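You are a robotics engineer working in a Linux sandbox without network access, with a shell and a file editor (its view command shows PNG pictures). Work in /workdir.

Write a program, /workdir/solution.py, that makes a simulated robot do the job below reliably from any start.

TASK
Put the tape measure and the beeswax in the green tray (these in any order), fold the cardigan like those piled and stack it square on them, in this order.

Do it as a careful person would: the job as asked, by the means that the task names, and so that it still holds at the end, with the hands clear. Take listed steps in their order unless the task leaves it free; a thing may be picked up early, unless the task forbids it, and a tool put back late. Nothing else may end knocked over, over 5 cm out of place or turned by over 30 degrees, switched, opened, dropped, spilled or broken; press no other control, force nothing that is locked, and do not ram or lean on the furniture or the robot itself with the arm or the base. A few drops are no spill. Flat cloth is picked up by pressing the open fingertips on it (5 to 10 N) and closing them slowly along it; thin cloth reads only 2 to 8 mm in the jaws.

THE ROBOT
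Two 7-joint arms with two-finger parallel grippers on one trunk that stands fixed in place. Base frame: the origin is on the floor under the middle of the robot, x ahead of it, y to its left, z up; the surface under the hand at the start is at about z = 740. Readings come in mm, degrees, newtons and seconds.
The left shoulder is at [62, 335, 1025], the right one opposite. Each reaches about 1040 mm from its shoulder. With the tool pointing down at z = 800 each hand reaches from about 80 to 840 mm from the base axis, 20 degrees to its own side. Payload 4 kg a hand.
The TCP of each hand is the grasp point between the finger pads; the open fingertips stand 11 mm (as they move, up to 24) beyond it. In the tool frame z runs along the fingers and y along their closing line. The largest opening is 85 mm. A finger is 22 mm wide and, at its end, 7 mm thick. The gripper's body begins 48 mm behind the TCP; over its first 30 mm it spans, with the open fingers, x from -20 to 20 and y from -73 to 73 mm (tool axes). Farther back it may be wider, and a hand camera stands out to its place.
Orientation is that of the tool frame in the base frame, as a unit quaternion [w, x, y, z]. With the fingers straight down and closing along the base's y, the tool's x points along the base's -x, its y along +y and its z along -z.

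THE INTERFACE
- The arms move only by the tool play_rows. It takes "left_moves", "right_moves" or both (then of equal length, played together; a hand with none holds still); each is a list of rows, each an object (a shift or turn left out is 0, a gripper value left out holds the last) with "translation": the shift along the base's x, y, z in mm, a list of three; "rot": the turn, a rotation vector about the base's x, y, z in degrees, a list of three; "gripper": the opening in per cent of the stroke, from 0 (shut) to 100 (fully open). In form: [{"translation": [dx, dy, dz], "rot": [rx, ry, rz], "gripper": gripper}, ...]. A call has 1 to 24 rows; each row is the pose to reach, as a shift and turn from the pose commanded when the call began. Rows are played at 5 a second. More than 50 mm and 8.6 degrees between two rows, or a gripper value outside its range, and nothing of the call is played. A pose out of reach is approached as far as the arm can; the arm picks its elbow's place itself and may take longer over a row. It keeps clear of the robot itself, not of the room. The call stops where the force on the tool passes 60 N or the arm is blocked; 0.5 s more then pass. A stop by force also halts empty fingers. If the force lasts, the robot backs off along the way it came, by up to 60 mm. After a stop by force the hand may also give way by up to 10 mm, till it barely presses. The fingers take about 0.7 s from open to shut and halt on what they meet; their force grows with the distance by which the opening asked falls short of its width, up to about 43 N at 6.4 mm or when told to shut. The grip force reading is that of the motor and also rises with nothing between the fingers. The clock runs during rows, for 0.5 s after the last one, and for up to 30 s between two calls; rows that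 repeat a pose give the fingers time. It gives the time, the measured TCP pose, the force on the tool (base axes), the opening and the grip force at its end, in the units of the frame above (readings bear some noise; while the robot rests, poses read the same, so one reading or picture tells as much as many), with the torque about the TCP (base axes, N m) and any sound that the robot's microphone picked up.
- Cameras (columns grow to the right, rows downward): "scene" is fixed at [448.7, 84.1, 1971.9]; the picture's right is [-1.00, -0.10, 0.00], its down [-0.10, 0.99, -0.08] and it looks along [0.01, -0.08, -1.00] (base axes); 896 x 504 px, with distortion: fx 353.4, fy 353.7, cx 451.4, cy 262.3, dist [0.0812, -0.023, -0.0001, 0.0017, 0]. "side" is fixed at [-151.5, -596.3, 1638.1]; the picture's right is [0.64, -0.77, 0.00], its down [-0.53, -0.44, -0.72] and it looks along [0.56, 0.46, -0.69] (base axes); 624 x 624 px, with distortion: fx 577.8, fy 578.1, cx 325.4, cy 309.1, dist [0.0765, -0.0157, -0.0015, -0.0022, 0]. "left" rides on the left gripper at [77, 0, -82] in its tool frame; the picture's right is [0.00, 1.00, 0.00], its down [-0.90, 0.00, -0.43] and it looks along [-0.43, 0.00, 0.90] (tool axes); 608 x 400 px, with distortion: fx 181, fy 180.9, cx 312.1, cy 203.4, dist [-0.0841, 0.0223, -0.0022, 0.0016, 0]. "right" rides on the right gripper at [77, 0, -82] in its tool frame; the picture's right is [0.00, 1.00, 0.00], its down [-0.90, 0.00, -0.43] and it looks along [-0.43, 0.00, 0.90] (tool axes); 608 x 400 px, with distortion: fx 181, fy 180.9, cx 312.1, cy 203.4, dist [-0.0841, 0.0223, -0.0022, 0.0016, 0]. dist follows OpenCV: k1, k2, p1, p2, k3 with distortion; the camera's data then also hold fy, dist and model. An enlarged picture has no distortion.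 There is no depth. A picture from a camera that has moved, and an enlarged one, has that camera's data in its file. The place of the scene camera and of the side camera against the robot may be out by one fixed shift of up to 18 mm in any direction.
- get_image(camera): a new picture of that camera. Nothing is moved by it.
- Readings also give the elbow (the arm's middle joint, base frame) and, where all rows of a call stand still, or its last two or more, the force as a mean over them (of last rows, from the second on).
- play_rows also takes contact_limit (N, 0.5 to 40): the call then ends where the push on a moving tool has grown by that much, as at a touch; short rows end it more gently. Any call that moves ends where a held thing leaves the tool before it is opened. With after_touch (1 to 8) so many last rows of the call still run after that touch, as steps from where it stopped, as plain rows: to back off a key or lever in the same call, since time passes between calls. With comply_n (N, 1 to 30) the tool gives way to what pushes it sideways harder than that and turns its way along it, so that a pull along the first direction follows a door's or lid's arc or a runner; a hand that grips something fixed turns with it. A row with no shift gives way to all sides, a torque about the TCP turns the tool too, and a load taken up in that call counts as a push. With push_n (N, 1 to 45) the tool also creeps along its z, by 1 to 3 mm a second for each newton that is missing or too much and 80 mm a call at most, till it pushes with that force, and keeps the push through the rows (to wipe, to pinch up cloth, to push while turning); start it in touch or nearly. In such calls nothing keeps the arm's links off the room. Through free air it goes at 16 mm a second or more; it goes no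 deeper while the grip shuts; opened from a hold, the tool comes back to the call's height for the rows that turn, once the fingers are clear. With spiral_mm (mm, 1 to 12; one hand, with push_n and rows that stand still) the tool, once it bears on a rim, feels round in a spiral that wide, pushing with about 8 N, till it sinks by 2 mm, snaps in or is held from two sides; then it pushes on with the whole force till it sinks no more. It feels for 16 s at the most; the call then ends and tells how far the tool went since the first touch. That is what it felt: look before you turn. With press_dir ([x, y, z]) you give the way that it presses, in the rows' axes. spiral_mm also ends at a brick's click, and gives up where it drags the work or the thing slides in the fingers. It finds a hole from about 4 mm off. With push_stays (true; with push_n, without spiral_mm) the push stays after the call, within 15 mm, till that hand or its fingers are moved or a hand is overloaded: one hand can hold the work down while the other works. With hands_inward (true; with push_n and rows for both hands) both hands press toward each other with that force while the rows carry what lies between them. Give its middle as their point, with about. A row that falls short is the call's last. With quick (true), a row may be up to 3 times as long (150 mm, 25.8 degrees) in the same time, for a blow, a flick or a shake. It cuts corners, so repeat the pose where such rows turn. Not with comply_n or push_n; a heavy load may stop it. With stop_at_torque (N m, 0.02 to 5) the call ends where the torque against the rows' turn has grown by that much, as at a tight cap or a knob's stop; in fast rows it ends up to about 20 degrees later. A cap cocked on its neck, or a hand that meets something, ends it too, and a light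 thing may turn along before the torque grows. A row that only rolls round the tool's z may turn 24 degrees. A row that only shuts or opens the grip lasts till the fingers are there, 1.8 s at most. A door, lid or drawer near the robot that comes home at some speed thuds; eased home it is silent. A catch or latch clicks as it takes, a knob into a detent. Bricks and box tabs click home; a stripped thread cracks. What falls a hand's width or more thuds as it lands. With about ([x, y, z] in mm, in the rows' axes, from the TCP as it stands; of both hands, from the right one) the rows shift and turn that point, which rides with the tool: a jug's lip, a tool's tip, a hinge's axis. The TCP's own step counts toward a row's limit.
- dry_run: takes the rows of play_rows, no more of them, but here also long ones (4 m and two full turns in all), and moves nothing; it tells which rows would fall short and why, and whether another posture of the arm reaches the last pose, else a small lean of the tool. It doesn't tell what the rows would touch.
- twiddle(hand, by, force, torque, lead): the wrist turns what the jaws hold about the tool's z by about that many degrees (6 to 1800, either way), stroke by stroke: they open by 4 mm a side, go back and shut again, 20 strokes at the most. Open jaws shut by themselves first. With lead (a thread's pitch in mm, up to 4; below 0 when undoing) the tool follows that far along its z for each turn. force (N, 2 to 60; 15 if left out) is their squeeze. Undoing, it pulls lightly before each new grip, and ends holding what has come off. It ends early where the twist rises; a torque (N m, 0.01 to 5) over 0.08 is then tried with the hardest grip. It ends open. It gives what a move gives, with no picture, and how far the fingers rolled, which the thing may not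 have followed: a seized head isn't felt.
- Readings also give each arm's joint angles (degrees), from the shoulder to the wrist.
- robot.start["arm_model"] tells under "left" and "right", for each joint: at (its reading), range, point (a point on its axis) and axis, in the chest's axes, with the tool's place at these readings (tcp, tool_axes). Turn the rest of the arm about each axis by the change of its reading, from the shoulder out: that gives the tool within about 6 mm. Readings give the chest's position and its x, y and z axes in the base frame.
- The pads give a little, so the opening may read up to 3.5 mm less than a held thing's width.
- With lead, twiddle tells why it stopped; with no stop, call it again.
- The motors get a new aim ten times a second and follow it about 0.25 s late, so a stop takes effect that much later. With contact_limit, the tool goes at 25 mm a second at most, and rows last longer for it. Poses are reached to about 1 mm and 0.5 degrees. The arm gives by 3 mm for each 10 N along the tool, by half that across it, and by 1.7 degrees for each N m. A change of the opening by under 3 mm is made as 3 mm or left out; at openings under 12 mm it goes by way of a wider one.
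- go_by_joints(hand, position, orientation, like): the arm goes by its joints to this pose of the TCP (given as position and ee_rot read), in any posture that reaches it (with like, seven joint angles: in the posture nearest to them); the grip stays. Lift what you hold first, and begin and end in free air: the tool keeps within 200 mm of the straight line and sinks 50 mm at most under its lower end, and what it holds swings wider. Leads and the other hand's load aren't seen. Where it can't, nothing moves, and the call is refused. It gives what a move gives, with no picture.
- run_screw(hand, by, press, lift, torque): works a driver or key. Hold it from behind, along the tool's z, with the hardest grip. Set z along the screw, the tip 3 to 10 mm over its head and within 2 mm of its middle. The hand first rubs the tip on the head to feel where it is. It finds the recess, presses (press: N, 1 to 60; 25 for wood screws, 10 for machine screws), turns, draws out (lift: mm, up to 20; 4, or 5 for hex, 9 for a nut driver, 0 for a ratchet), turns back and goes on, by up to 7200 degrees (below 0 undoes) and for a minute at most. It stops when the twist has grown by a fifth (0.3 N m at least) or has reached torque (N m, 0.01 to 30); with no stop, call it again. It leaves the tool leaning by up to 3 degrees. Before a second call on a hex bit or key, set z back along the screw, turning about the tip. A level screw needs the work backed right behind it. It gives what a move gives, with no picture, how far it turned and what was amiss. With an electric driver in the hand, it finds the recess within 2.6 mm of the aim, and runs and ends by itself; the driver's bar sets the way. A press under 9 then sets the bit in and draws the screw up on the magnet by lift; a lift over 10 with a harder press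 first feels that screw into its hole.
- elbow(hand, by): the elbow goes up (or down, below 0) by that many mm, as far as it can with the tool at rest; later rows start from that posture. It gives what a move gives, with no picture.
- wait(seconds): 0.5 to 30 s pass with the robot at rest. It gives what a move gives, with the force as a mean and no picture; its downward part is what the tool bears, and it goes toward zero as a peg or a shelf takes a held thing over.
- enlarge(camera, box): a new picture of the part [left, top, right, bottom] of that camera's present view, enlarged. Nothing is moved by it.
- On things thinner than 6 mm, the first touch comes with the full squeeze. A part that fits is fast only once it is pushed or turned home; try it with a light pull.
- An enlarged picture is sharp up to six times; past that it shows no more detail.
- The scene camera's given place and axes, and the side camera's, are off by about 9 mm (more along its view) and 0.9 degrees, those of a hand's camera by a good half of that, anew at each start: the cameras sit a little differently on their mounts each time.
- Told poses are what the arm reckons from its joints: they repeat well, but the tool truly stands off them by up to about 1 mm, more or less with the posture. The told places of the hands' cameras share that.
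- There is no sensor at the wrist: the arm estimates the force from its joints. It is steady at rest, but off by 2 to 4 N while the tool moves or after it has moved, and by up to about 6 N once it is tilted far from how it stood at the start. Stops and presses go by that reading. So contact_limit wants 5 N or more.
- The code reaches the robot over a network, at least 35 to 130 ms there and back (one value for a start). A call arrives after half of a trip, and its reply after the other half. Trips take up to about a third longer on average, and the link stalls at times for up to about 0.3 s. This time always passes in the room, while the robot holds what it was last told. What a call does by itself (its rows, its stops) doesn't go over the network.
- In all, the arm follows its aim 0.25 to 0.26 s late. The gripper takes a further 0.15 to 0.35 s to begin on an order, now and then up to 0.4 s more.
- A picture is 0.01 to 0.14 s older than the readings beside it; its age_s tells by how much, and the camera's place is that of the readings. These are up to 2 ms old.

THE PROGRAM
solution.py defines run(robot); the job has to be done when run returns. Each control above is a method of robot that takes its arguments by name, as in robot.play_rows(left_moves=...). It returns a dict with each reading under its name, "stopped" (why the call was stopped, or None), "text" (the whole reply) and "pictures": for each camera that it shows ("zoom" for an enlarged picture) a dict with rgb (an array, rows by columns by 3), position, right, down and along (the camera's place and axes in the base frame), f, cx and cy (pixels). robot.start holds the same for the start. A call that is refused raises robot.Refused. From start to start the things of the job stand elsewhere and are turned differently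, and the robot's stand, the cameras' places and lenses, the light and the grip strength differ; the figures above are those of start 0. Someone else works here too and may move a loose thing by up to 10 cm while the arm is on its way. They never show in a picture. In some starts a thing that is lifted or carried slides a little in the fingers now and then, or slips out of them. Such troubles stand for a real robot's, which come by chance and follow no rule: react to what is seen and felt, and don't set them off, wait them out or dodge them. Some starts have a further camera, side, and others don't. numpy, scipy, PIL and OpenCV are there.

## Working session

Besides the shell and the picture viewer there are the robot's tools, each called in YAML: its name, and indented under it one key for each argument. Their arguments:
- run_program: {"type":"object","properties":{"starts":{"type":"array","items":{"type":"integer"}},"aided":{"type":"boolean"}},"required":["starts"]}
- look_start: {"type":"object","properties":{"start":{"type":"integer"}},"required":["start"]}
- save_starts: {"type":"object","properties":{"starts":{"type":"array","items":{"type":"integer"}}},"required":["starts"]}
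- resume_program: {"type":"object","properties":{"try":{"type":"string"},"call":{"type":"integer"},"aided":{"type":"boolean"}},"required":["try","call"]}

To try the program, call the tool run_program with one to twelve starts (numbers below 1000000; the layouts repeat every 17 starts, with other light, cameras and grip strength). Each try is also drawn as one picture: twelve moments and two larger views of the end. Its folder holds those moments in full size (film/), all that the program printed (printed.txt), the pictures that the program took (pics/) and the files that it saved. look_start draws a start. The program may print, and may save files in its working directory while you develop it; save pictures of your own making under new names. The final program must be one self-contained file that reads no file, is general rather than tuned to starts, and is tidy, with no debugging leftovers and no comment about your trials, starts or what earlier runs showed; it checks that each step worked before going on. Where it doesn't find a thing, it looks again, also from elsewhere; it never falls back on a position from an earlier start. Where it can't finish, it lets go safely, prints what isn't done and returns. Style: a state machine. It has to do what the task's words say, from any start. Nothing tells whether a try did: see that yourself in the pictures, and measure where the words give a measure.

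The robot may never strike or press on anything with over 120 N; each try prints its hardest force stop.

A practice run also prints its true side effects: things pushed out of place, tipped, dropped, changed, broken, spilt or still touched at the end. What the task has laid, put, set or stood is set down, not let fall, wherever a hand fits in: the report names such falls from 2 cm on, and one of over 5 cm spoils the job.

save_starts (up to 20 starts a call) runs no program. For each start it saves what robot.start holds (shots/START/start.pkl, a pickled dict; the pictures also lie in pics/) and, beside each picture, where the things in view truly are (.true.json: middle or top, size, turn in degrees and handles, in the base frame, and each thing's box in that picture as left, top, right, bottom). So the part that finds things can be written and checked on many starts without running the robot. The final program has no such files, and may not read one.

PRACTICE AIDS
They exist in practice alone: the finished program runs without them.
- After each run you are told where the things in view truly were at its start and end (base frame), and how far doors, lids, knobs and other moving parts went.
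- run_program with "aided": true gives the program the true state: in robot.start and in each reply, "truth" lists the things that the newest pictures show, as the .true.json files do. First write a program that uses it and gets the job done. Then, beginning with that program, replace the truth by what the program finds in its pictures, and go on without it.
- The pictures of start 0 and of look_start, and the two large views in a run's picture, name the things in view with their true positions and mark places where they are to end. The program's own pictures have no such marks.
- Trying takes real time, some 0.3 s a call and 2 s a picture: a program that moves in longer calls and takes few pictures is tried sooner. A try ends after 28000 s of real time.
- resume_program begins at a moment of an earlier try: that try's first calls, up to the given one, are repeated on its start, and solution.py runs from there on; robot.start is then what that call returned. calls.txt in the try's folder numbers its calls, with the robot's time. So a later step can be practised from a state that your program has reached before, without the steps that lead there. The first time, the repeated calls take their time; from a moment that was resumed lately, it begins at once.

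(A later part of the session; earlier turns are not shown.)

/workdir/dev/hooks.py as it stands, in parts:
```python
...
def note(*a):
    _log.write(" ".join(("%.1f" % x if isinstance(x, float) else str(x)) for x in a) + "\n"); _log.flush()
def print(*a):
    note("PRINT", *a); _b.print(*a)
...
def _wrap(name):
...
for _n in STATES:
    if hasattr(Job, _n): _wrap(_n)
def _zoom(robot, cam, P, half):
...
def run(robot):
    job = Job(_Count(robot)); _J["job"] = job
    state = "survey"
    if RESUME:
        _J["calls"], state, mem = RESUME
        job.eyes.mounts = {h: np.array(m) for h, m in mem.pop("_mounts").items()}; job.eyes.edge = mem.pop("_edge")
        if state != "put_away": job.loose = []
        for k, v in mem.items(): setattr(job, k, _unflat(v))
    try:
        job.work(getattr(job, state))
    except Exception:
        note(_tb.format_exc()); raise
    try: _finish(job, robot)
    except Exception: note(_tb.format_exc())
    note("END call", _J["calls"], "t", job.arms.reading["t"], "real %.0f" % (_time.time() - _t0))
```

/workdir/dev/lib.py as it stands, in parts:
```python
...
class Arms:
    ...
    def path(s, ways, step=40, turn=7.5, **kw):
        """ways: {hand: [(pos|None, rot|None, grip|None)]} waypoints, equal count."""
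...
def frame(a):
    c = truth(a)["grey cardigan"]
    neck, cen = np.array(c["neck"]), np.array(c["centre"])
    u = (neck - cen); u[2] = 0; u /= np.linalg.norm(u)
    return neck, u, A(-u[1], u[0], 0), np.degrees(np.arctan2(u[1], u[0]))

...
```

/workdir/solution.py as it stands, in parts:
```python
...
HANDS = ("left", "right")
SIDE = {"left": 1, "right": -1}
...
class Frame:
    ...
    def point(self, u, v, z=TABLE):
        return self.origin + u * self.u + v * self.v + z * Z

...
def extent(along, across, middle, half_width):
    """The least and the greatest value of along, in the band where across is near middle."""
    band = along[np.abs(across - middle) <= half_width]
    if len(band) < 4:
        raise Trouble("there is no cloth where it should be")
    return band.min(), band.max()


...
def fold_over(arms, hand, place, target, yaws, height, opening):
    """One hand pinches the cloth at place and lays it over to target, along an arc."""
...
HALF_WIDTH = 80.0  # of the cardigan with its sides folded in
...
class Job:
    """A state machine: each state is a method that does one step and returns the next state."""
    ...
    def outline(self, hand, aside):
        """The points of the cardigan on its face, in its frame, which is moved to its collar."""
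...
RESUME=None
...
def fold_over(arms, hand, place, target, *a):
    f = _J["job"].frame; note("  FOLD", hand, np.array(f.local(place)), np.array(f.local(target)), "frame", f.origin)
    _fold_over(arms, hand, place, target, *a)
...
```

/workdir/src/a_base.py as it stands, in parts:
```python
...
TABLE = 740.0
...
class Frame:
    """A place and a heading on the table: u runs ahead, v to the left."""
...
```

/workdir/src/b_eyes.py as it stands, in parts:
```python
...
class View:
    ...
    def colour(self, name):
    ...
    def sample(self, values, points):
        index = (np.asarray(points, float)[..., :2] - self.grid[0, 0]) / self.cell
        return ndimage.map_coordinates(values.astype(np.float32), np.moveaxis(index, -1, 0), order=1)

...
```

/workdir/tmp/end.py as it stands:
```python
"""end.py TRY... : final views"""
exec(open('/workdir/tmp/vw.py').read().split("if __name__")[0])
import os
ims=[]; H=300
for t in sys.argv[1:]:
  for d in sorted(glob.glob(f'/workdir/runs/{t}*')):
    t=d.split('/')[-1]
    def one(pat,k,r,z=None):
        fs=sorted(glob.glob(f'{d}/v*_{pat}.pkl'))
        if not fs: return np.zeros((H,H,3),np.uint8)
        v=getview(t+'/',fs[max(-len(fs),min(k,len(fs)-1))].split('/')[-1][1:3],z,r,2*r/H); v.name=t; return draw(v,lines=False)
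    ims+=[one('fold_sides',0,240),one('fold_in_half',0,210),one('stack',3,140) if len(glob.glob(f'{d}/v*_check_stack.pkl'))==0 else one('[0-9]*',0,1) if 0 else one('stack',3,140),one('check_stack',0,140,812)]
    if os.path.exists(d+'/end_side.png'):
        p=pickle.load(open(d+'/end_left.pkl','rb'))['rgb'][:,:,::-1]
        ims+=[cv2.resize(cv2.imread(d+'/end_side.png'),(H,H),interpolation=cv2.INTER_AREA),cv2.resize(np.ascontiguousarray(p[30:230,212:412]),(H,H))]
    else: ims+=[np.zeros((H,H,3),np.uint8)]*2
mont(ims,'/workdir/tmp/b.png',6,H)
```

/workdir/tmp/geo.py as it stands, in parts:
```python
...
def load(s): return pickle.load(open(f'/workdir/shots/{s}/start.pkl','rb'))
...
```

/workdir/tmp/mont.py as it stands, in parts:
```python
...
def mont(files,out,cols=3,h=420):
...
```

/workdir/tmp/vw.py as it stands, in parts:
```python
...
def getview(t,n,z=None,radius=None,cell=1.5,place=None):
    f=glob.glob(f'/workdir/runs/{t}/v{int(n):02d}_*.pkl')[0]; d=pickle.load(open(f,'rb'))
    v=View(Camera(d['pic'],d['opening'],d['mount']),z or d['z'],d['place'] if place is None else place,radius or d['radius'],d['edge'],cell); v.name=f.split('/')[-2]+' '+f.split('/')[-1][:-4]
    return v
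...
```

```bash
cd /workdir; cat tmp/mont.py; python3 - <<'E'
import sys,glob,cv2; sys.path.insert(0,'tmp')
from mont import mont
fs=sorted(glob.glob('runs/007_start4/pics/*left.png')+glob.glob('runs/007_start4/pics/*right.png'))+['runs/008_start4/pics/014_left.png','runs/008_start4/pics/059_right.png','runs/008_start4/pics/070_left.png','runs/009_start4/pics/060_right.png','runs/009_start4/pics/094_left.png']
ims=[]
for f in fs:
    im=cv2.imread(f)[0:300,160:460].copy(); cv2.putText(im,f[5:8]+f[20:],(3,14),0,0.45,(0,0,255),1); ims.append(im)
mont(ims,'tmp/a.png',6,300)
E
tail -60 runs/007_start4/solution.py | cut -c1-160
```

```text
import sys,cv2,numpy as np,os
def mont(files,out,cols=3,h=420):
    ims=[]
    for f in files:
        im=cv2.imread(f) if isinstance(f,str) else f
        im=cv2.resize(im,(int(im.shape[1]*h/im.shape[0]),h),interpolation=cv2.INTER_AREA if im.shape[0]>h else cv2.INTER_CUBIC)
        if isinstance(f,str): cv2.putText(im,os.path.basename(f)[:-4],(5,18),0,0.55,(0,255,255),1,cv2.LINE_AA)
        ims.append(im)
    rows=[np.hstack(ims[i:i+cols]) for i in range(0,len(ims),cols)]
    W=max(r.shape[1] for r in rows)
    cv2.imwrite(out,np.vstack([np.pad(r,((0,0),(0,W-r.shape[1]),(0,0))) for r in rows]))
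if __name__=='__main__':
    mont(sys.argv[3:],'/workdir/tmp/a.png',int(sys.argv[1]),int(sys.argv[2]))
    def pose(h, tip, R, g=None): return (tip - R.apply([0, 0, TIP]), R, g)
    Rp = {h: about([0, 0, 1], ang) * R0[h] for h in HANDS}
    a.path({h: [(A(500, P[h][1] + S[h] * 60, 1000), tool(S[h] * 60), opening), pose(h, P[h] + A(-30, 0, 70), Rp[h]), pose(h, P[h] + A(0, 0, 3), Rp[h])] for h in
    a.rep("above")
    pinch(a, {h: -opening * 0.28 * n[h] for h in HANDS}, start=opening); a.brief("shut")
    tips = {h: a.pos(h) + a.rot(h).apply([0, 0, TIP]) for h in HANDS}
    half = np.linalg.norm(tips["left"] - tips["right"]) / 2 - slack
    def W(h, x, z, phi, pit):
        R = about([0, 1, 0], -phi) * about(ridge[h], phi - pit) * R0[h]
        return pose(h, A(x, y0 + S[h] * half, z), R)
    xe = xn + (V - 48) * 0.43 + inside; xh = xn + 366 + 35; L = xn + 366 - xe
    top = 740 + L + 35
    a.path({h: [pose(h, tips[h] + A(-15, 0, 40), Rp[h]), W(h, 620, 950, 80, 20), W(h, xh, top, 90, 40), W(h, xh, top, 90, 40), W(h, xh, top, 90, 40)] for h in H
    a.snap("side")
    a.path({h: [W(h, xh - 45, top - 45, 90, 40), W(h, xh - 200, top - 195, 120, 40), W(h, xe + 25, 775, 170, pitch), W(h, xe, 742 + end_h, 180, pitch)] for h in
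    a.zoom("side", (xn + 60, y0, 760), 200)
    a.grip({h: [25] for h in HANDS})
    a.path({h: [(a.pos(h) + A(-35, 0, 12), None, None), (a.pos(h) + A(-35, 0, 80), None, None), (A(540, y0 + S[h] * 150, 1020), tool(S[h] * 120), None), (None, 

SH = {"left": A(62, 335, 1025), "right": A(62, -335, 1025)}
def hand(h, yaw, side=0, pitch=0):
    """yaw: tool yaw; side: lean about the closing axis; pitch: lean about the ridge."""
    return about(azim(yaw), pitch) * about(azim(yaw + 90), side) * tool(yaw)
def span(h, tip, R): return np.linalg.norm(tip - R.apply([0, 0, 310 + TIP]) - SH[h])
def reach(h, tip, yaw, far=690):
    for k in range(0, 41, 2):
        for sd in (k, -k):
            if span(h, tip, hand(h, yaw, sd)) < far: return sd
    return min((40, -40), key=lambda sd: span(h, tip, hand(h, yaw, sd)))
def pose(tip, R, g=None): return (tip - R.apply([0, 0, TIP]), R, g)
def tipof(a, h): return a.pos(h) + a.rot(h).apply([0, 0, TIP])
def toward(d, deg):
    """turn that swings the fingers from straight down toward the level direction d."""
    return about(np.cross([0, 0, -1], d), deg)
def fold1(a, h, P, yaw0, Q, yaw1, height, opening=45, pitch=15, zend=756, inward=None, n=10, slide=0.28):
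    P = A(P[0], P[1], 744); Q = A(Q[0], Q[1], zend)
    R0 = hand(h, yaw0, reach(h, P, yaw0))
    c = azim(yaw0 + 90); c = c * np.sign(c @ (Q - P))
    a.path({h: [pose(P + A(0, 0, 70), R0, opening), pose(P + A(0, 0, 4), R0)]}, step=48, turn=8.4)
    pinch(a, {h: opening * slide * c}, start=opening); a.brief("shut")
    d = (P - Q); d[2] = 0; d /= np.linalg.norm(d)
    R1 = toward(d, pitch) * hand(h, yaw1, reach(h, Q, yaw1))
    a.play({h: [pose(p, r) for p, r, _ in arc(tipof(a, h), Q, height, R0, R1, n)]}); a.brief("over")
    a.grip({h: [30]})
    a.path({h: [(a.pos(h) - 15 * d + A(0, 0, 20), None, None), (a.pos(h) - 15 * d + A(0, 0, 70), None, None)]}, step=48, turn=8.4)
def look(a, h, x=530, y=5, z=1000):
    a.path({h: [(A(x, y, z), tool(S[h] * 180), None)]}, step=48, turn=8.4); a.snap(h)
def park(a, h, y0=5):
    a.path({h: [(A(480, y0 + S[h] * 300, 1000), tool(S[h] * 180), None)]}, step=48, turn=8.4)
def run(robot):
    a = Arms(robot)
    park(a, "right")
    fold1(a, "left", (746, 204), 90, (480, 45), 150, 100, opening=40, n=13); look(a, "left", y=60)
    fold1(a, "left", (540, 188), 180, (540, -12), 180, 75, opening=50); look(a, "left", y=60)
    fold1(a, "left", (735, 121), 180, (735, 35), 180, 45, opening=40, n=8); look(a, "left", y=60)
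    park(a, "left")
    fold1(a, "right", (746, -173), -90, (480, -40), -145, 100, opening=40, n=13); look(a, "right", y=-50)
    fold1(a, "right", (540, -175), -180, (540, 10), -180, 75, opening=50); look(a, "right", y=-50)
    fold1(a, "right", (735, -113), -180, (735, -30), -180, 45, opening=40, n=8); look(a, "right", y=0)
    a.snap("side")
```

View /workdir/tmp/a.png

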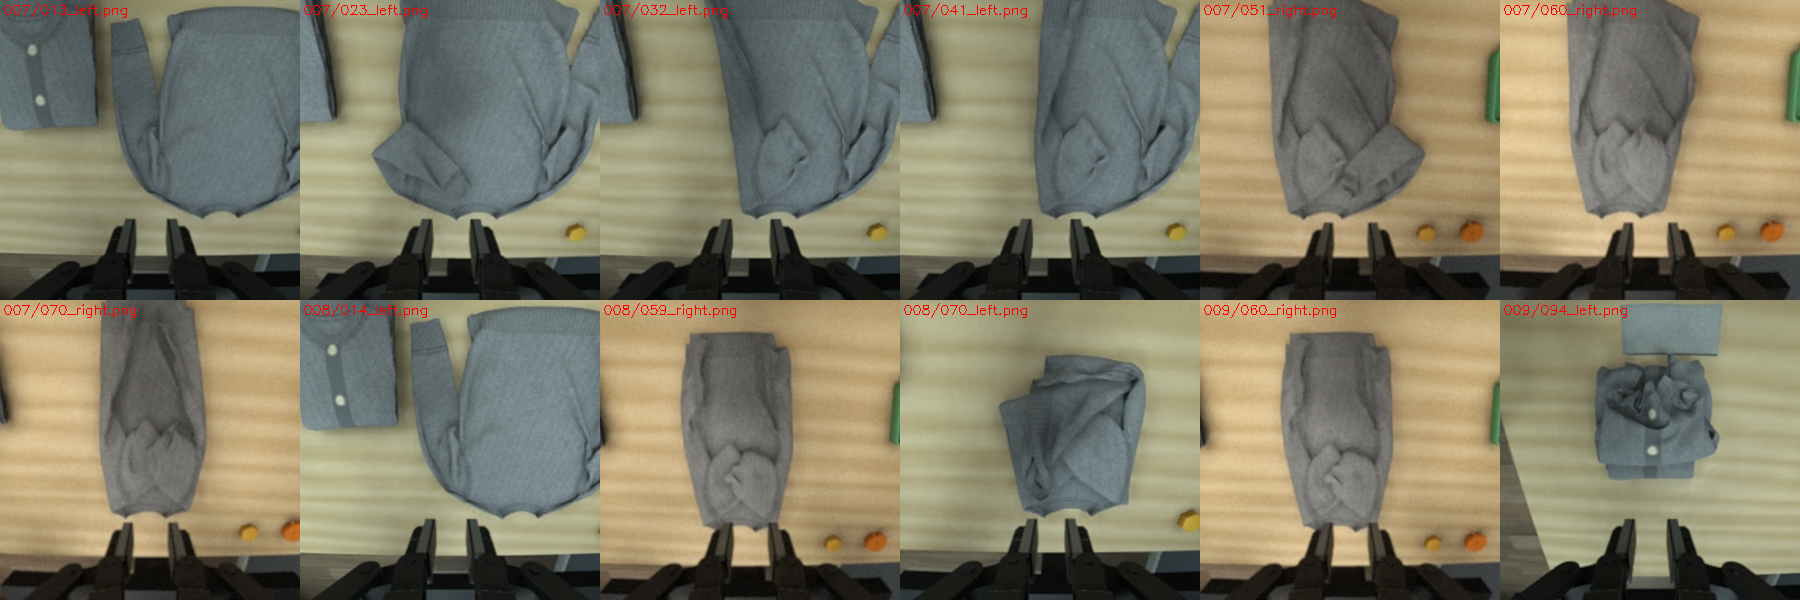

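```bash
cd /workdir; cat > build.py <<'E'
"""build.py [final] [stop=a,b] [from=TRY:STATE[:N],...] [extra=file,...]"""
import sys,glob,ast,re
opt=dict(a.split('=',1) if '=' in a else (a,1) for a in sys.argv[1:])
src=''.join(open(f).read().rstrip('\n')+'\n\n\n' for f in sorted(glob.glob('/workdir/src/*.py'))).rstrip('\n')+'\n'
if 'final' not in opt:
    res=[]
    for spec in opt['from'].split(',') if 'from' in opt else []:
        t,s,*n=spec.split(':'); n=int(n[0]) if n else 0
        L=[l for l in open(f'/workdir/runs/{t}/states.txt') if l.split("'")[1]==s][n].strip()
        T=[l for l in open(f'/workdir/runs/{t}/log.txt') if l.startswith(f'STATE {s} ')][n].split()[5]
        res.append(f'({T}, {t!r}, {L})'); print(t,'resume at call',L.split(',')[0][1:],'t',T)
    states=[m for m in re.findall(r'return (?:self\.\w+ if [^\n]* else )?self\.(\w+)\n',src)+re.findall(r'return self\.(\w+) if',src)+['survey']]
    src+=f"\nSTATES={sorted(set(states))!r}\nSTOP_AT={opt.get('stop','').split(',')!r}\nRESUMES=[{', '.join(res)}]\n"
    if 'extra' in opt: src+=''.join(open(f'/workdir/dev/{f}.py').read() for f in opt['extra'].split(','))
    src+=open('/workdir/dev/hooks.py').read()
compile(src,'solution.py','exec'); open('/workdir/solution.py','w').write(src)
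E
python3 - <<'E'
s=open('/workdir/dev/hooks.py').read()
s=s.replace('''    if RESUME:
        _J["calls"], state, mem = RESUME
''','''    if RESUMES and robot.start["t"] > 1:
        _, _J["try"], (_J["calls"], state, mem) = min(RESUMES, key=lambda r: abs(r[0] - robot.start["t"]))
        note("RESUMED", _J["try"], robot.start["t"])
''')
s=s.replace('''    if hasattr(Job, _n): _wrap(_n)''','''    if callable(getattr(Job, _n, None)): _wrap(_n)''')
open('/workdir/dev/hooks.py','w').write(s)
E
cat > dev/var.py <<'E'

def fold_sides(self):
    variant = {"020_start10": "M", "020_start9": "L"}[_J["try"]]
    for hand in HANDS:
        side = SIDE[hand]
        def see():
            u, v = self.outline(hand, 50); self.tries["folding the left side"] = 1
            return u, side * v
        def fold(place, target, yaws, height, opening):
            ends = [self.frame.point(along, side * aside) for along, aside in (place, target)]
            fold_over(self.arms, hand, *ends, side * np.array(yaws), height, opening)
        def cuff_of(u, v, beyond):
            sleeve = (v > beyond) & (u > 235)
            cuff = sleeve & (u > u[sleeve].max() - 25)
            return (u[cuff].max() - 11, max(v[cuff].mean(), v[cuff].max() - 16))
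        u, v = see()
        if variant == "M":
            fold(cuff_of(u, v, 150), (268, -38), (90, 50), 90, 34)
            u, v = see()
            edge = extent(v, u, 112, 8)[1]
            fold((112, edge - 12), (108, 2 * HALF_WIDTH + 20 - edge), (180, 180), 0.37 * edge, 42)
        else:
            cuff = cuff_of(u, v, 150)
            fold(cuff, (325, 95), (90, 90), 35, 34)
            u, v = see()
            edge = extent(v, u, 150, 8)[1]
            fold((150, edge - 17), (150, 2 * HALF_WIDTH + 25 - edge), (180, 180), 0.37 * edge, 42)
        for _ in range(2):
            u, v = see()
            low = (u > 190) & (u < 345); t = u[low][v[low].argmax()]; t = min(t, 320); edge = extent(v, u, t, 11)[1]
            if edge < HALF_WIDTH + 16: break
            fold((t, edge - 3), (t, min(2 * HALF_WIDTH + 5 - edge, 45)), (180, 180), 45, 34)
    return self.fold_in_half
Job.fold_sides = fold_sides
E
python3 build.py from=020_start10:fold_sides,020_start9:fold_sides extra=var,probe; grep -n "^STATES" solution.py
```

```text
020_start10 resume at call 80 t 120.4
020_start9 resume at call 76 t 103.8
881:STATES=['check_stack', 'fold_in_half', 'fold_sides', 'put_away', 'stack', 'survey', 'turn_over']
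```

resume_program:
  try: "020_start10"
  call: 80
  aided: true

```text
start 10: the program ran to its end; ended at 275 s after 88 calls; force stops 0; side effects: none; picture: runs/021_start10/film.png
truly, at the start (base frame, mm): tape measure middle [316.0, -454.0, 751.0], turned -130.0 degrees; green tray top [632.0, -516.0, 745.0], turned 9.0 degrees; beeswax middle [313.0, -378.0, 750.0], turned 88.0 degrees; grey cardigan middle [474.0, -140.0, 742.0], its own corners (two of the hem, then the upper outer ends) [[389.0, 217.0, 746.0], [357.0, -488.0, 746.0], [608.0, -310.0, 741.0], [623.0, 18.0, 741.0]], the middle of its top edge [657.0, -148.0, 742.0], 100% lying open; folded cardigan middle [640.0, 184.0, 778.0], turned -89.0 degrees; folded cardigan middle [646.0, 192.0, 753.0], turned -91.0 degrees; green tray middle [632.0, -516.0, 752.0], turned 9.0 degrees
truly, at the end (base frame, mm): tape measure middle [624.0, -479.0, 756.0], turned -137.0 degrees; green tray top [632.0, -516.0, 745.0], turned 9.0 degrees; beeswax middle [636.0, -552.0, 755.0], turned 96.0 degrees; grey cardigan middle [613.0, 203.0, 812.0], its own corners (two of the hem, then the upper outer ends) [[638.0, 171.0, 801.0], [626.0, 233.0, 814.0], [661.0, 169.0, 803.0], [632.0, 207.0, 817.0]], the middle of its top edge [685.0, 187.0, 796.0], 19% lying open; folded cardigan middle [640.0, 184.0, 778.0], turned -89.0 degrees; folded cardigan middle [646.0, 192.0, 753.0], turned -91.0 degrees; green tray middle [632.0, -516.0, 752.0], turned 9.0 degrees; orange shorts middle [577.0, -679.0, 773.0], its own corners (two of the hem, then the upper outer ends) [[523.0, -643.0, 741.0], [561.0, -751.0, 741.0], [616.0, -719.0, 744.0], [618.0, -668.0, 741.0]], the middle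 of its top edge [660.0, -676.0, 748.0], 22% lying open
```

resume_program:
  try: "020_start9"
  call: 76
  aided: true

```text
start 9: the program ran to its end; ended at 259 s after 94 calls; force stops 0; side effects: none; picture: runs/022_start9/film.png
truly, at the start (base frame, mm): tape measure middle [318.0, -263.0, 751.0], turned -141.0 degrees; green tray top [617.0, -298.0, 745.0], turned -15.0 degrees; beeswax middle [348.0, -162.0, 750.0], turned 73.0 degrees; grey cardigan middle [474.0, 60.0, 742.0], its own corners (two of the hem, then the upper outer ends) [[372.0, 413.0, 746.0], [373.0, -293.0, 746.0], [616.0, -104.0, 741.0], [615.0, 224.0, 741.0]], the middle of its top edge [657.0, 60.0, 742.0], 100% lying open; folded cardigan middle [645.0, 391.0, 778.0], turned -87.0 degrees; folded cardigan middle [650.0, 399.0, 753.0], turned -90.0 degrees; green tray middle [617.0, -298.0, 752.0], turned -15.0 degrees; small neck band middle [800.0, 347.0, 742.0], its own corners [[765.0, 268.0, 741.0], [831.0, 267.0, 741.0], [834.0, 268.0, 742.0], [768.0, 268.0, 743.0]], 56% lying open
truly, at the end (base frame, mm): tape measure middle [625.0, -260.0, 756.0], turned -156.0 degrees; green tray top [617.0, -298.0, 745.0], turned -15.0 degrees; beeswax middle [608.0, -333.0, 755.0], turned 57.0 degrees; grey cardigan middle [627.0, 402.0, 810.0], its own corners (two of the hem, then the upper outer ends) [[694.0, 468.0, 807.0], [687.0, 368.0, 800.0], [678.0, 392.0, 817.0], [656.0, 393.0, 824.0]], the middle of its top edge [683.0, 403.0, 798.0], 19% lying open; green tray middle [617.0, -298.0, 752.0], turned -15.0 degrees; folded cardigan middle [645.0, 391.0, 778.0], turned -87.0 degrees; orange shorts middle [575.0, -495.0, 782.0], its own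 corners (two of the hem, then the upper outer ends) [[527.0, -467.0, 741.0], [561.0, -551.0, 741.0], [613.0, -519.0, 744.0], [612.0, -470.0, 741.0]], the middle of its top edge [649.0, -475.0, 742.0], 19% lying open; folded cardigan middle [650.0, 399.0, 753.0], turned -90.0 degrees; small neck band middle [800.0, 347.0, 742.0], its own corners [[765.0, 268.0, 741.0], [831.0, 267.0, 741.0], [834.0, 268.0, 742.0], [768.0, 268.0, 743.0]], 56% lying open
```

```bash
cd /workdir; ls -la --time-style=full-iso runs | tail -3
```

```text
drwxr-xr-x  4 agent agent 4096 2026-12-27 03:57:22.896017016 +0000 020_start9
drwxr-xr-x  4 agent agent 4096 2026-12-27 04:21:59.944071001 +0000 021_start10
drwxr-xr-x  4 agent agent 4096 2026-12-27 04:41:46.232114359 +0000 022_start9
```

```bash
cd /workdir; python3 tmp/vw.py 021_start10:fold_sides 021_start10:fold_in_half:  r=220 h=300 c=6 lines=0 2>/dev/null || python3 tmp/vw.py 021_start10:fold_sides 022_start9:fold_sides r=220 h=300 c=6 lines=0; python3 tmp/end.py 021 022; grep -hE "FOLD|EDGES|PRINT|TRUTH.*grey" runs/021*/log.txt runs/022*/log.txt
```

```text
  EDGES L 111 174 201 216 223 219 214 R 121 139 141 142 145 146 121 len -1 367
  FOLD left [334.8 198.5] [268. -38.] frame [ 406.8 -169.3    0. ]
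  EDGES L 101 137 137 122 116 123 129 R 121 143 145 146 148 149 149 len 0 364
  FOLD left [112.  126.5] [108.   41.5] frame [ 406.8 -169.3    0. ]
  EDGES L 72 75 86 98 113 120 128 R 125 145 146 148 149 152 153 len -2 363
  FOLD left [320.  123.5] [320.   38.5] frame [ 406.8 -169.3    0. ]
  EDGES L 69 75 83 87 86 80 69 R 127 146 146 148 150 152 153 len -3 368
  EDGES L 71 76 85 91 86 80 70 R 125 174 195 200 197 196 193 len -2 369
  FOLD right [ 340. -178.] [268.  38.] frame [ 406.8 -169.3    0. ]
  EDGES L 70 77 86 92 94 91 82 R 116 150 140 106 102 99 97 len -2 369
  FOLD right [ 112.  -138.5] [108.  -29.5] frame [ 406.8 -169.3    0. ]
  EDGES L 70 77 86 92 94 91 82 R 78 90 88 94 100 102 100 len -2 369
  FOLD right [273.  -99.5] [273. -45.] frame [ 406.8 -169.3    0. ]
  EDGES L 71 77 86 94 94 91 82 R 80 90 93 90 84 72 66 len -2 369
  EDGES L 69 76 84 91 94 90 81 R 79 91 94 92 85 73 67 len 0 369
TRUTH {'name': 'grey cardigan', 'centre': [613.0, 203.0, 812.0], 'corners': [[563.0, 288.0, 830.0], [575.0, 98.0, 806.0], [698.0, 108.0, 804.0], [688.0, 275.0, 803.0]], 'top_z': 854.0, 'own_corners': [[638.0, 171.0, 801.0], [626.0, 233.0, 814.0], [661.0, 169.0, 803.0], [632.0, 207.0, 817.0]], 'lies_open': 0.19, 'neck': [685.0, 187.0, 796.0]}
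  EDGES L 123 186 211 213 217 214 210 R 114 123 122 121 121 122 113 len -2 363
  FOLD left [332.5 195.5] [325.  95.] frame [406.  43.   0.]
  EDGES L 114 168 183 180 170 143 128 R 113 134 133 133 131 122 113 len 0 360
  FOLD left [150. 165.] [150.   3.] frame [406.  43.   0.]
  EDGES L 65 71 75 83 86 105 128 R 113 133 133 131 131 120 113 len -2 360
  FOLD left [320. 125.] [320.  37.] frame [406.  43.   0.]
  EDGES L 65 71 77 84 87 87 81 R 113 133 131 131 131 122 113 len -2 362
  EDGES L 65 73 77 86 88 89 83 R 111 167 197 209 213 216 213 len 0 362
  FOLD right [ 335.5 -197.5] [325. -95.] frame [406.  43.   0.]
  EDGES L 65 73 77 86 88 88 83 R 111 165 174 174 167 148 114 len 0 363
  FOLD right [ 150.  -157.5] [150.  -10.5] frame [406.  43.   0.]
  EDGES L 65 73 79 88 89 89 83 R 74 75 82 87 94 111 97 len 0 362
  FOLD right [ 306.  -114.5] [306. -45.] frame [406.  43.   0.]
  EDGES L 65 73 80 88 89 89 83 R 74 75 82 85 93 102 108 len 0 363
  FOLD right [ 316.5 -108.5] [316.5 -45. ] frame [406.  43.   0.]
  EDGES L 64 73 79 87 88 87 81 R 75 76 83 86 89 85 65 len -2 364
TRUTH {'name': 'grey cardigan', 'centre': [627.0, 402.0, 810.0], 'corners': [[561.0, 490.0, 811.0], [569.0, 318.0, 809.0], [711.0, 331.0, 801.0], [705.0, 481.0, 796.0]], 'top_z': 844.0, 'own_corners': [[694.0, 468.0, 807.0], [687.0, 368.0, 800.0], [678.0, 392.0, 817.0], [656.0, 393.0, 824.0]], 'lies_open': 0.19, 'neck': [683.0, 403.0, 798.0]}
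```

View /workdir/tmp/a.png

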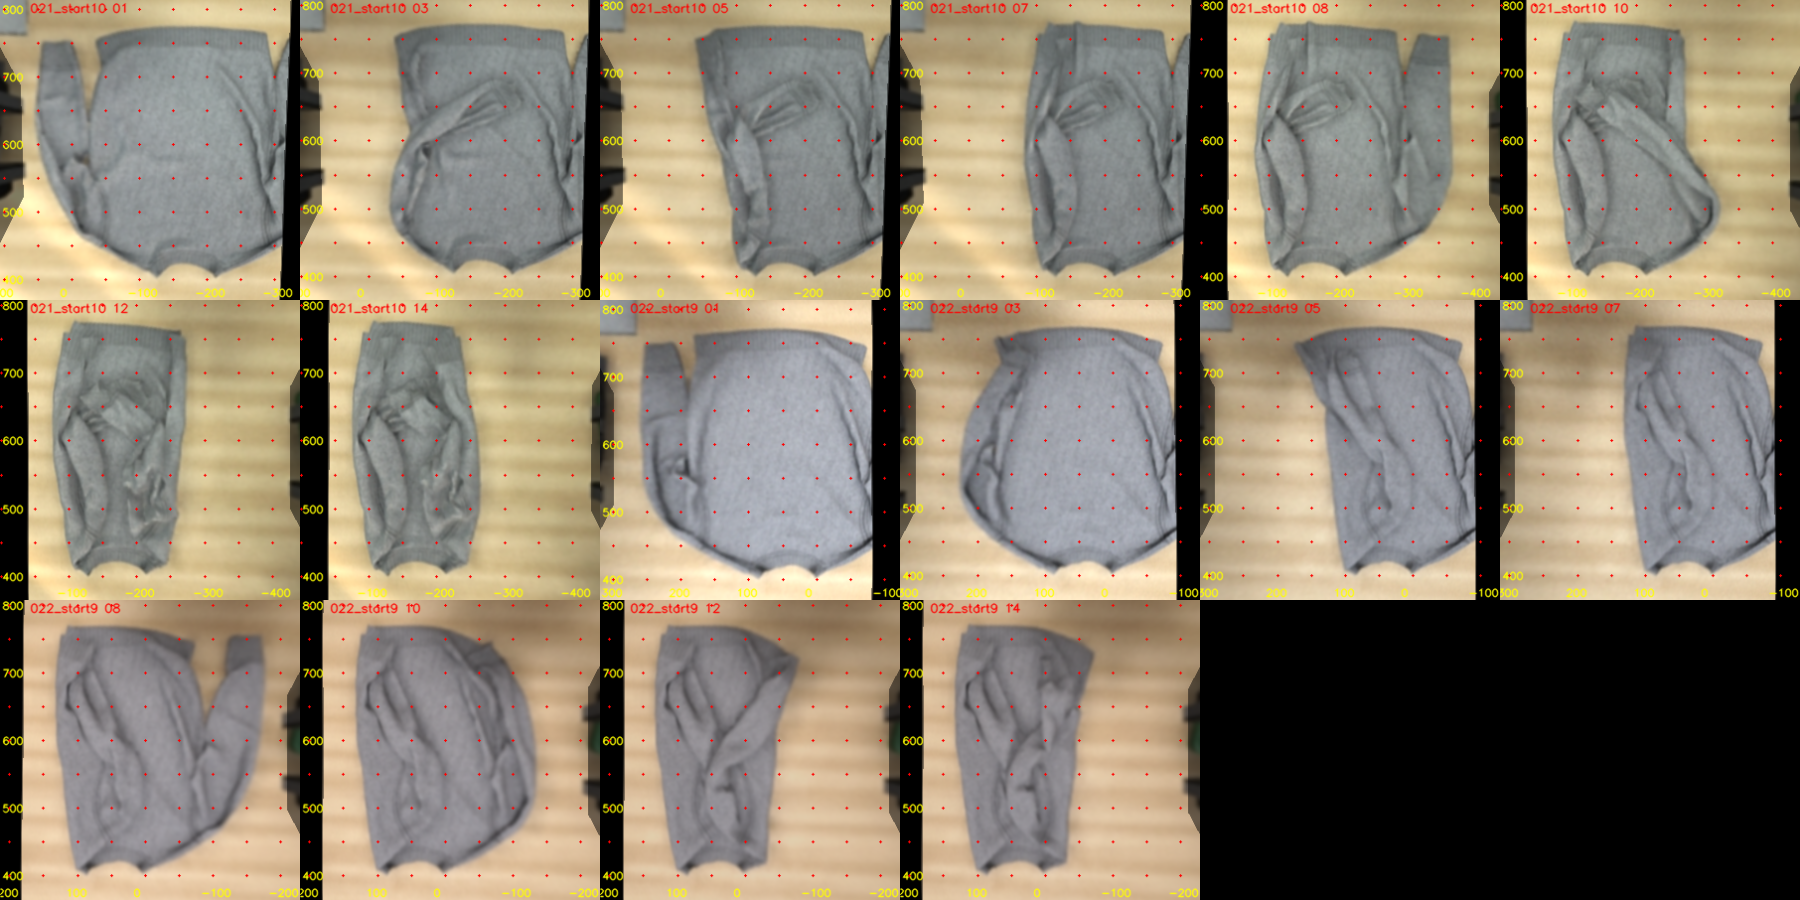

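View /workdir/tmp/b.png

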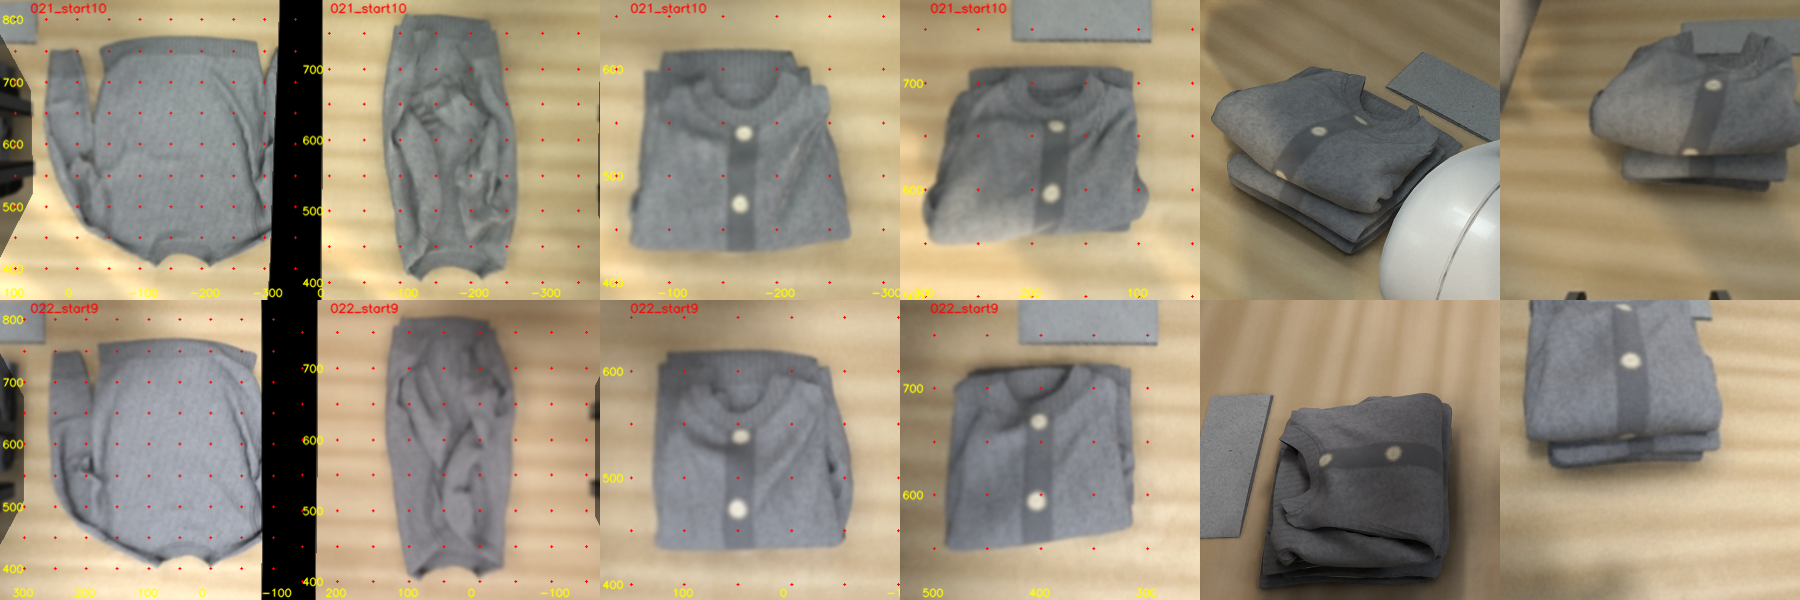

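```bash
cd /workdir; python3 - <<'E'
import sys,glob,cv2,json; sys.path.insert(0,'tmp')
from mont import mont
ims=[]
for s in (16,33,8,2):
    im=cv2.imread(f'shots/{s}/pics/000_scene.png')[100:400,250:650]; ims.append(cv2.resize(im,(600,450),interpolation=cv2.INTER_CUBIC))
    ims.append(cv2.resize(cv2.imread(f'shots/{s}/pics/000_side.png'),(450,450)))
mont(ims,'tmp/a.png',4,450)
for s in range(17):
    seen={}
    for f in glob.glob(f'shots/{s}/pics/*.true.json'):
        d=json.load(open(f))
        for t in (d if isinstance(d,list) else d.get('things',d)):
            if 'centre' in t: seen.setdefault(t['name'],t)
    g=seen['grey cardigan']
    print(s,'c',g['centre'][:2],'neck',g['neck'][:2],'cuffs',[c[:2] for c in g['own_corners'][:2]],*[(n.split()[0],seen[n]['centre'][:2]) for n in seen if n!='grey cardigan'])
E
```

```text
0 c [474.0, -90.0] neck [657.0, -82.0] cuffs [[357.0, 258.0], [389.0, -447.0]] ('tape', [284.0, -422.0]) ('beeswax', [345.0, -347.0]) ('folded', [640.0, 234.0]) ('green', [611.0, -452.0])
1 c [524.0, 10.0] neck [706.0, 26.0] cuffs [[392.0, 352.0], [455.0, -351.0]] ('tape', [382.0, -326.0]) ('beeswax', [390.0, -212.0]) ('folded', [690.0, 334.0]) ('green', [655.0, -370.0])
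2 c [624.0, 60.0] neck [807.0, 72.0] cuffs [[499.0, 405.0], [547.0, -299.0]] ('tape', [485.0, -254.0]) ('beeswax', [473.0, -162.0])
3 c [574.0, -90.0] neck [757.0, -85.0] cuffs [[463.0, 260.0], [483.0, -446.0]] ('tape', [438.0, -428.0]) ('beeswax', [446.0, -312.0]) ('green', [734.0, -451.0])
4 c [524.0, 10.0] neck [707.0, 8.0] cuffs [[428.0, 365.0], [418.0, -342.0]] ('tape', [373.0, -330.0]) ('beeswax', [370.0, -221.0]) ('folded', [690.0, 333.0]) ('green', [674.0, -358.0])
5 c [574.0, 9.0] neck [756.0, 27.0] cuffs [[439.0, 351.0], [507.0, -352.0]] ('tape', [419.0, -336.0]) ('beeswax', [409.0, -220.0]) ('folded', [740.0, 328.0])
6 c [624.0, -90.0] neck [807.0, -74.0] cuffs [[493.0, 253.0], [554.0, -451.0]] ('tape', [460.0, -409.0]) ('beeswax', [479.0, -309.0])
7 c [524.0, 11.0] neck [707.0, -4.0] cuffs [[451.0, 371.0], [395.0, -333.0]] ('tape', [331.0, -291.0]) ('beeswax', [395.0, -208.0]) ('green', [672.0, -317.0]) ('folded', [690.0, 334.0]) ('orange', [625.0, -544.0])
8 c [574.0, -40.0] neck [756.0, -23.0] cuffs [[440.0, 302.0], [507.0, -401.0]] ('tape', [439.0, -356.0]) ('beeswax', [425.0, -278.0]) ('green', [715.0, -420.0])
9 c [474.0, 60.0] neck [657.0, 60.0] cuffs [[372.0, 413.0], [373.0, -293.0]] ('tape', [318.0, -263.0]) ('beeswax', [348.0, -162.0]) ('folded', [645.0, 391.0]) ('green', [617.0, -298.0]) ('small', [800.0, 347.0])
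10 c [474.0, -140.0] neck [657.0, -148.0] cuffs [[389.0, 217.0], [357.0, -488.0]] ('tape', [316.0, -454.0]) ('beeswax', [313.0, -378.0]) ('folded', [640.0, 184.0]) ('green', [632.0, -516.0])
11 c [574.0, -140.0] neck [757.0, -143.0] cuffs [[478.0, 215.0], [467.0, -491.0]] ('tape', [409.0, -470.0]) ('beeswax', [453.0, -372.0]) ('folded', [740.0, 184.0])
12 c [574.0, -90.0] neck [757.0, -82.0] cuffs [[458.0, 258.0], [489.0, -447.0]] ('tape', [386.0, -411.0]) ('beeswax', [432.0, -306.0]) ('folded', [743.0, 240.0]) ('green', [725.0, -448.0])
13 c [524.0, 10.0] neck [707.0, 15.0] cuffs [[414.0, 360.0], [432.0, -346.0]] ('tape', [392.0, -325.0]) ('beeswax', [405.0, -225.0]) ('green', [684.0, -369.0]) ('orange', [625.0, -544.0]) ('folded', [690.0, 334.0])
14 c [474.0, 60.0] neck [657.0, 51.0] cuffs [[390.0, 418.0], [356.0, -287.0]] ('tape', [262.0, -289.0]) ('beeswax', [354.0, -199.0]) ('folded', [640.0, 383.0]) ('green', [635.0, -297.0])
15 c [524.0, 10.0] neck [707.0, 25.0] cuffs [[394.0, 353.0], [452.0, -351.0]] ('tape', [351.0, -333.0]) ('beeswax', [394.0, -223.0]) ('folded', [690.0, 334.0])
16 c [588.0, -39.0] neck [406.0, -58.0] cuffs [[711.0, -375.0], [653.0, 320.0]] ('tape', [406.0, -394.0]) ('beeswax', [444.0, -271.0]) ('folded', [740.0, 283.0])
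```

View /workdir/tmp/a.png

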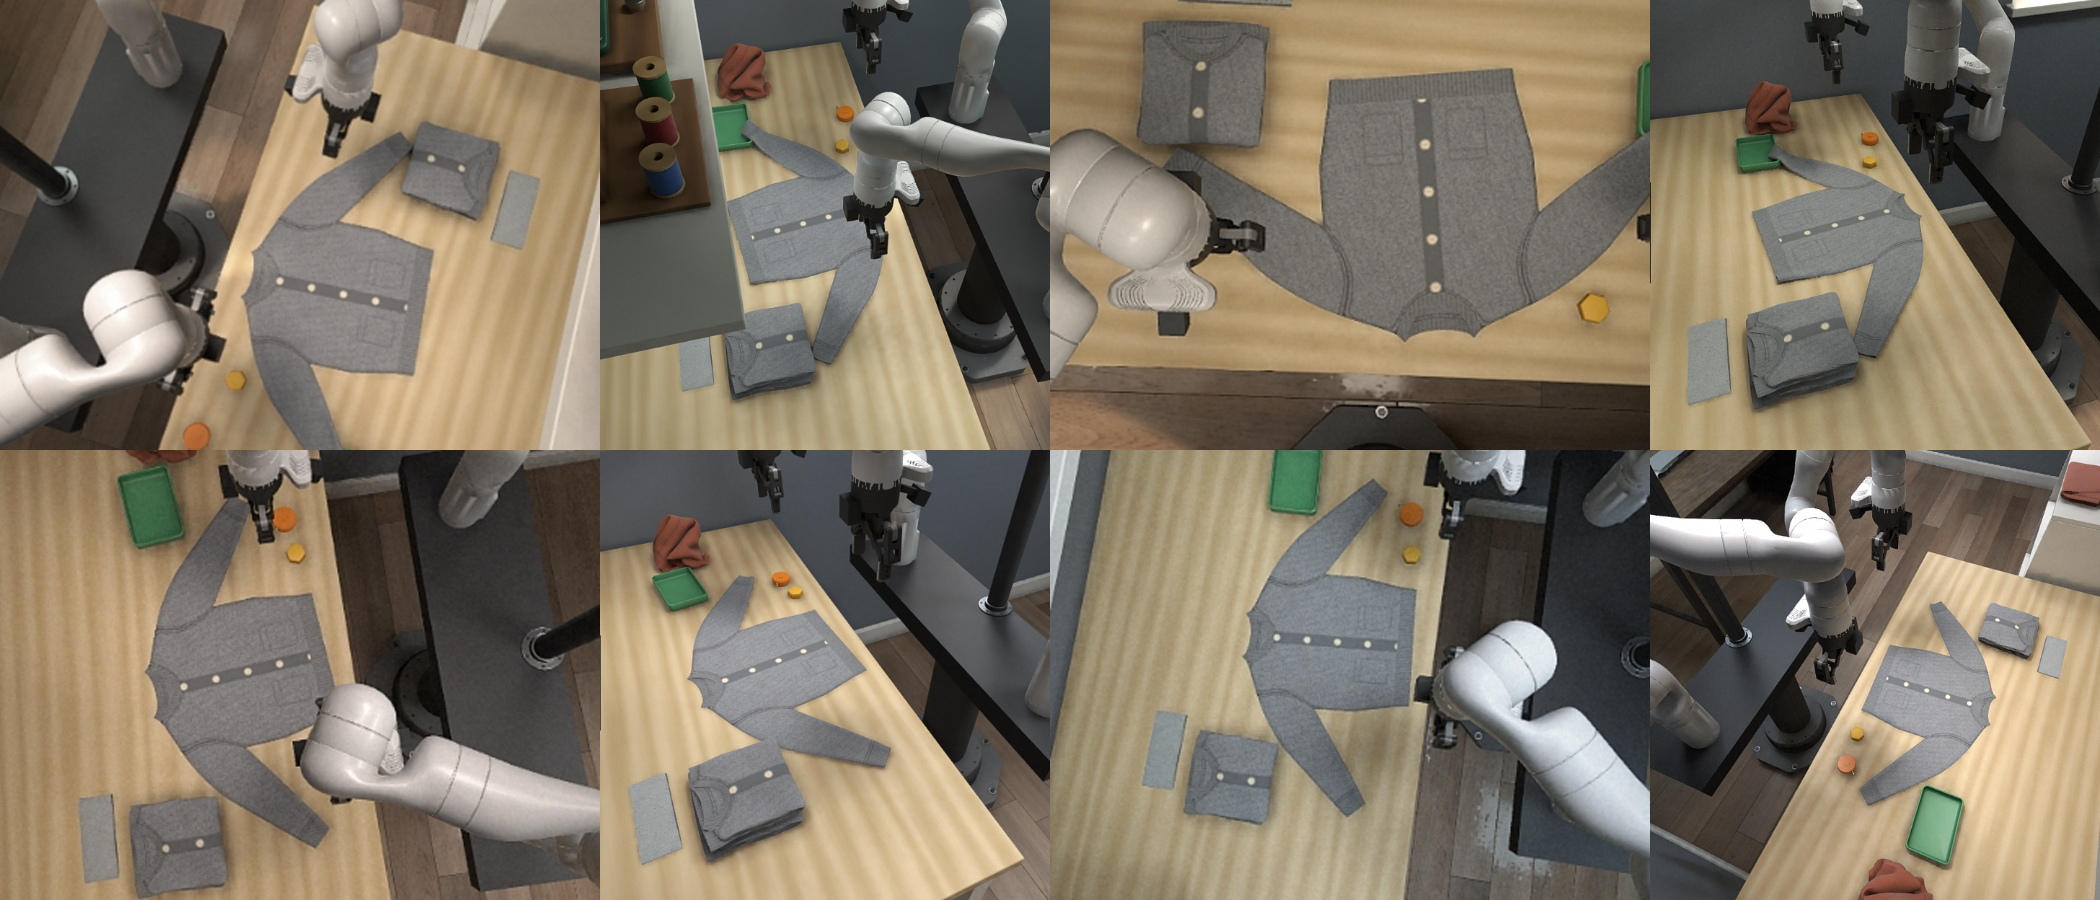

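```bash
cd /workdir; cat > tmp/held.py <<'E'
exec(open('/workdir/tmp/vw.py').read().split("if __name__")[0])
import re,os
for d in sys.argv[1:]:
  for r in sorted(glob.glob(f'/workdir/runs/{d}*')):
    L=open(r+'/log.txt').read().split('\n'); t=r.split('/')[-1]
    for i,l in enumerate(L):
        m=re.match(r'\s+FOLD (\w+) \[(.*?)\] \[(.*?)\] frame \[(.*?)\]',l)
        if not m: continue
        hand=m[1]; p,q,o=[np.array(m[k].split(),float) for k in (2,3,4)]
        if p[0]>200: continue
        h=next((x for x in L[i:i+8] if '_held' in x),None)
        if not h: continue
        n=h.split()[1][1:3]; e=next(x for x in L[i:] if 'EDGES' in x).split()
        after=[int(x) for x in (e[2:9] if hand=='left' else e[10:17])]
        F=Frame(o,0); out=[]
        v=getview(t+'/',n,TABLE+14)
        g=v.colour('grey')
        for tt in (130,155,180,205):
            vs=np.arange(40,140); pts=np.array([F.point(tt,SIDE[hand]*a) for a in vs]); w=v.sample(v.colour('wood'),pts)>0.5
            out.append(int(vs[w.argmax()]) if w.any() else None)
        print(t,hand,p,q,'held',out,'after',after)
E
python3 tmp/held.py 019 020 021 022
```

```text
020_start10 left [112.  190.5] [104.  -22.5] held [84, 84, 87, 87] after [75, 81, 83, 87, 92, 99, 107]
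020_start10 right [ 112. -171.] [104.   3.] held [85, 85, 88, 87] after [81, 87, 91, 93, 100, 114, 123]
020_start2 left [112. 168.] [104.   0.] held [78, 78, 73, 88] after [81, 78, 74, 68, 86, 113, 86]
020_start6 left [112.  169.5] [104.   -1.5] held [84, 84, 85, 85] after [81, 80, 78, 78, 80, 81, 84]
020_start6 right [ 112. -180.] [104.  12.] held [84, 87, 85, 88] after [80, 83, 85, 88, 93, 96, 102]
020_start9 left [112.  184.5] [104.  -16.5] held [93, 97, 99, 102] after [86, 92, 96, 102, 108, 114, 123]
020_start9 right [ 112. -174.] [104.   6.] held [78, 85, 88, 85] after [83, 84, 84, 87, 90, 96, 108]
021_start10 left [112.  126.5] [108.   41.5] held [78, 87, 102, 109] after [72, 75, 86, 98, 113, 120, 128]
021_start10 right [ 112.  -138.5] [108.  -29.5] held [83, 88, 93, 97] after [78, 90, 88, 94, 100, 102, 100]
022_start9 left [150. 165.] [150.   3.] held [72, 75, 79, 79] after [65, 71, 75, 83, 86, 105, 128]
022_start9 right [ 150.  -157.5] [150.  -10.5] held [78, 81, 81, 88] after [74, 75, 82, 87, 94, 111, 97]
```

```bash
cd /workdir; python3 - <<'E'
import sys,glob,cv2; sys.path.insert(0,'tmp')
from mont import mont
mont([cv2.imread(f'runs/{t}/end_side.png') for t in ('020_start6','020_start9','020_start10')],'tmp/b.png',3,560)
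E
python3 tmp/vw.py 020_start6:hang 020_start9:hang 020_start10:hang h=420 lines=0 r=200; python3 - <<'E'
import pickle,glob,cv2,sys; sys.path.insert(0,'/workdir/tmp')
from mont import mont
ims=[cv2.imread('/workdir/tmp/b.png')]
h=[pickle.load(open(glob.glob(f'/workdir/runs/{t}/v*_hang.pkl')[0],'rb'))['pic']['rgb'][:,:,::-1].copy() for t in ('020_start6','020_start9','020_start10')]
mont(h,'/workdir/tmp/c.png',3,368)
import numpy as np
a=cv2.imread('/workdir/tmp/c.png'); b=ims[0]; W=max(a.shape[1],b.shape[1])
cv2.imwrite('/workdir/tmp/b.png',np.vstack([np.pad(x,((0,0),(0,W-x.shape[1]),(0,0))) for x in (b,a)]))
E
```

```text
(no output)
```

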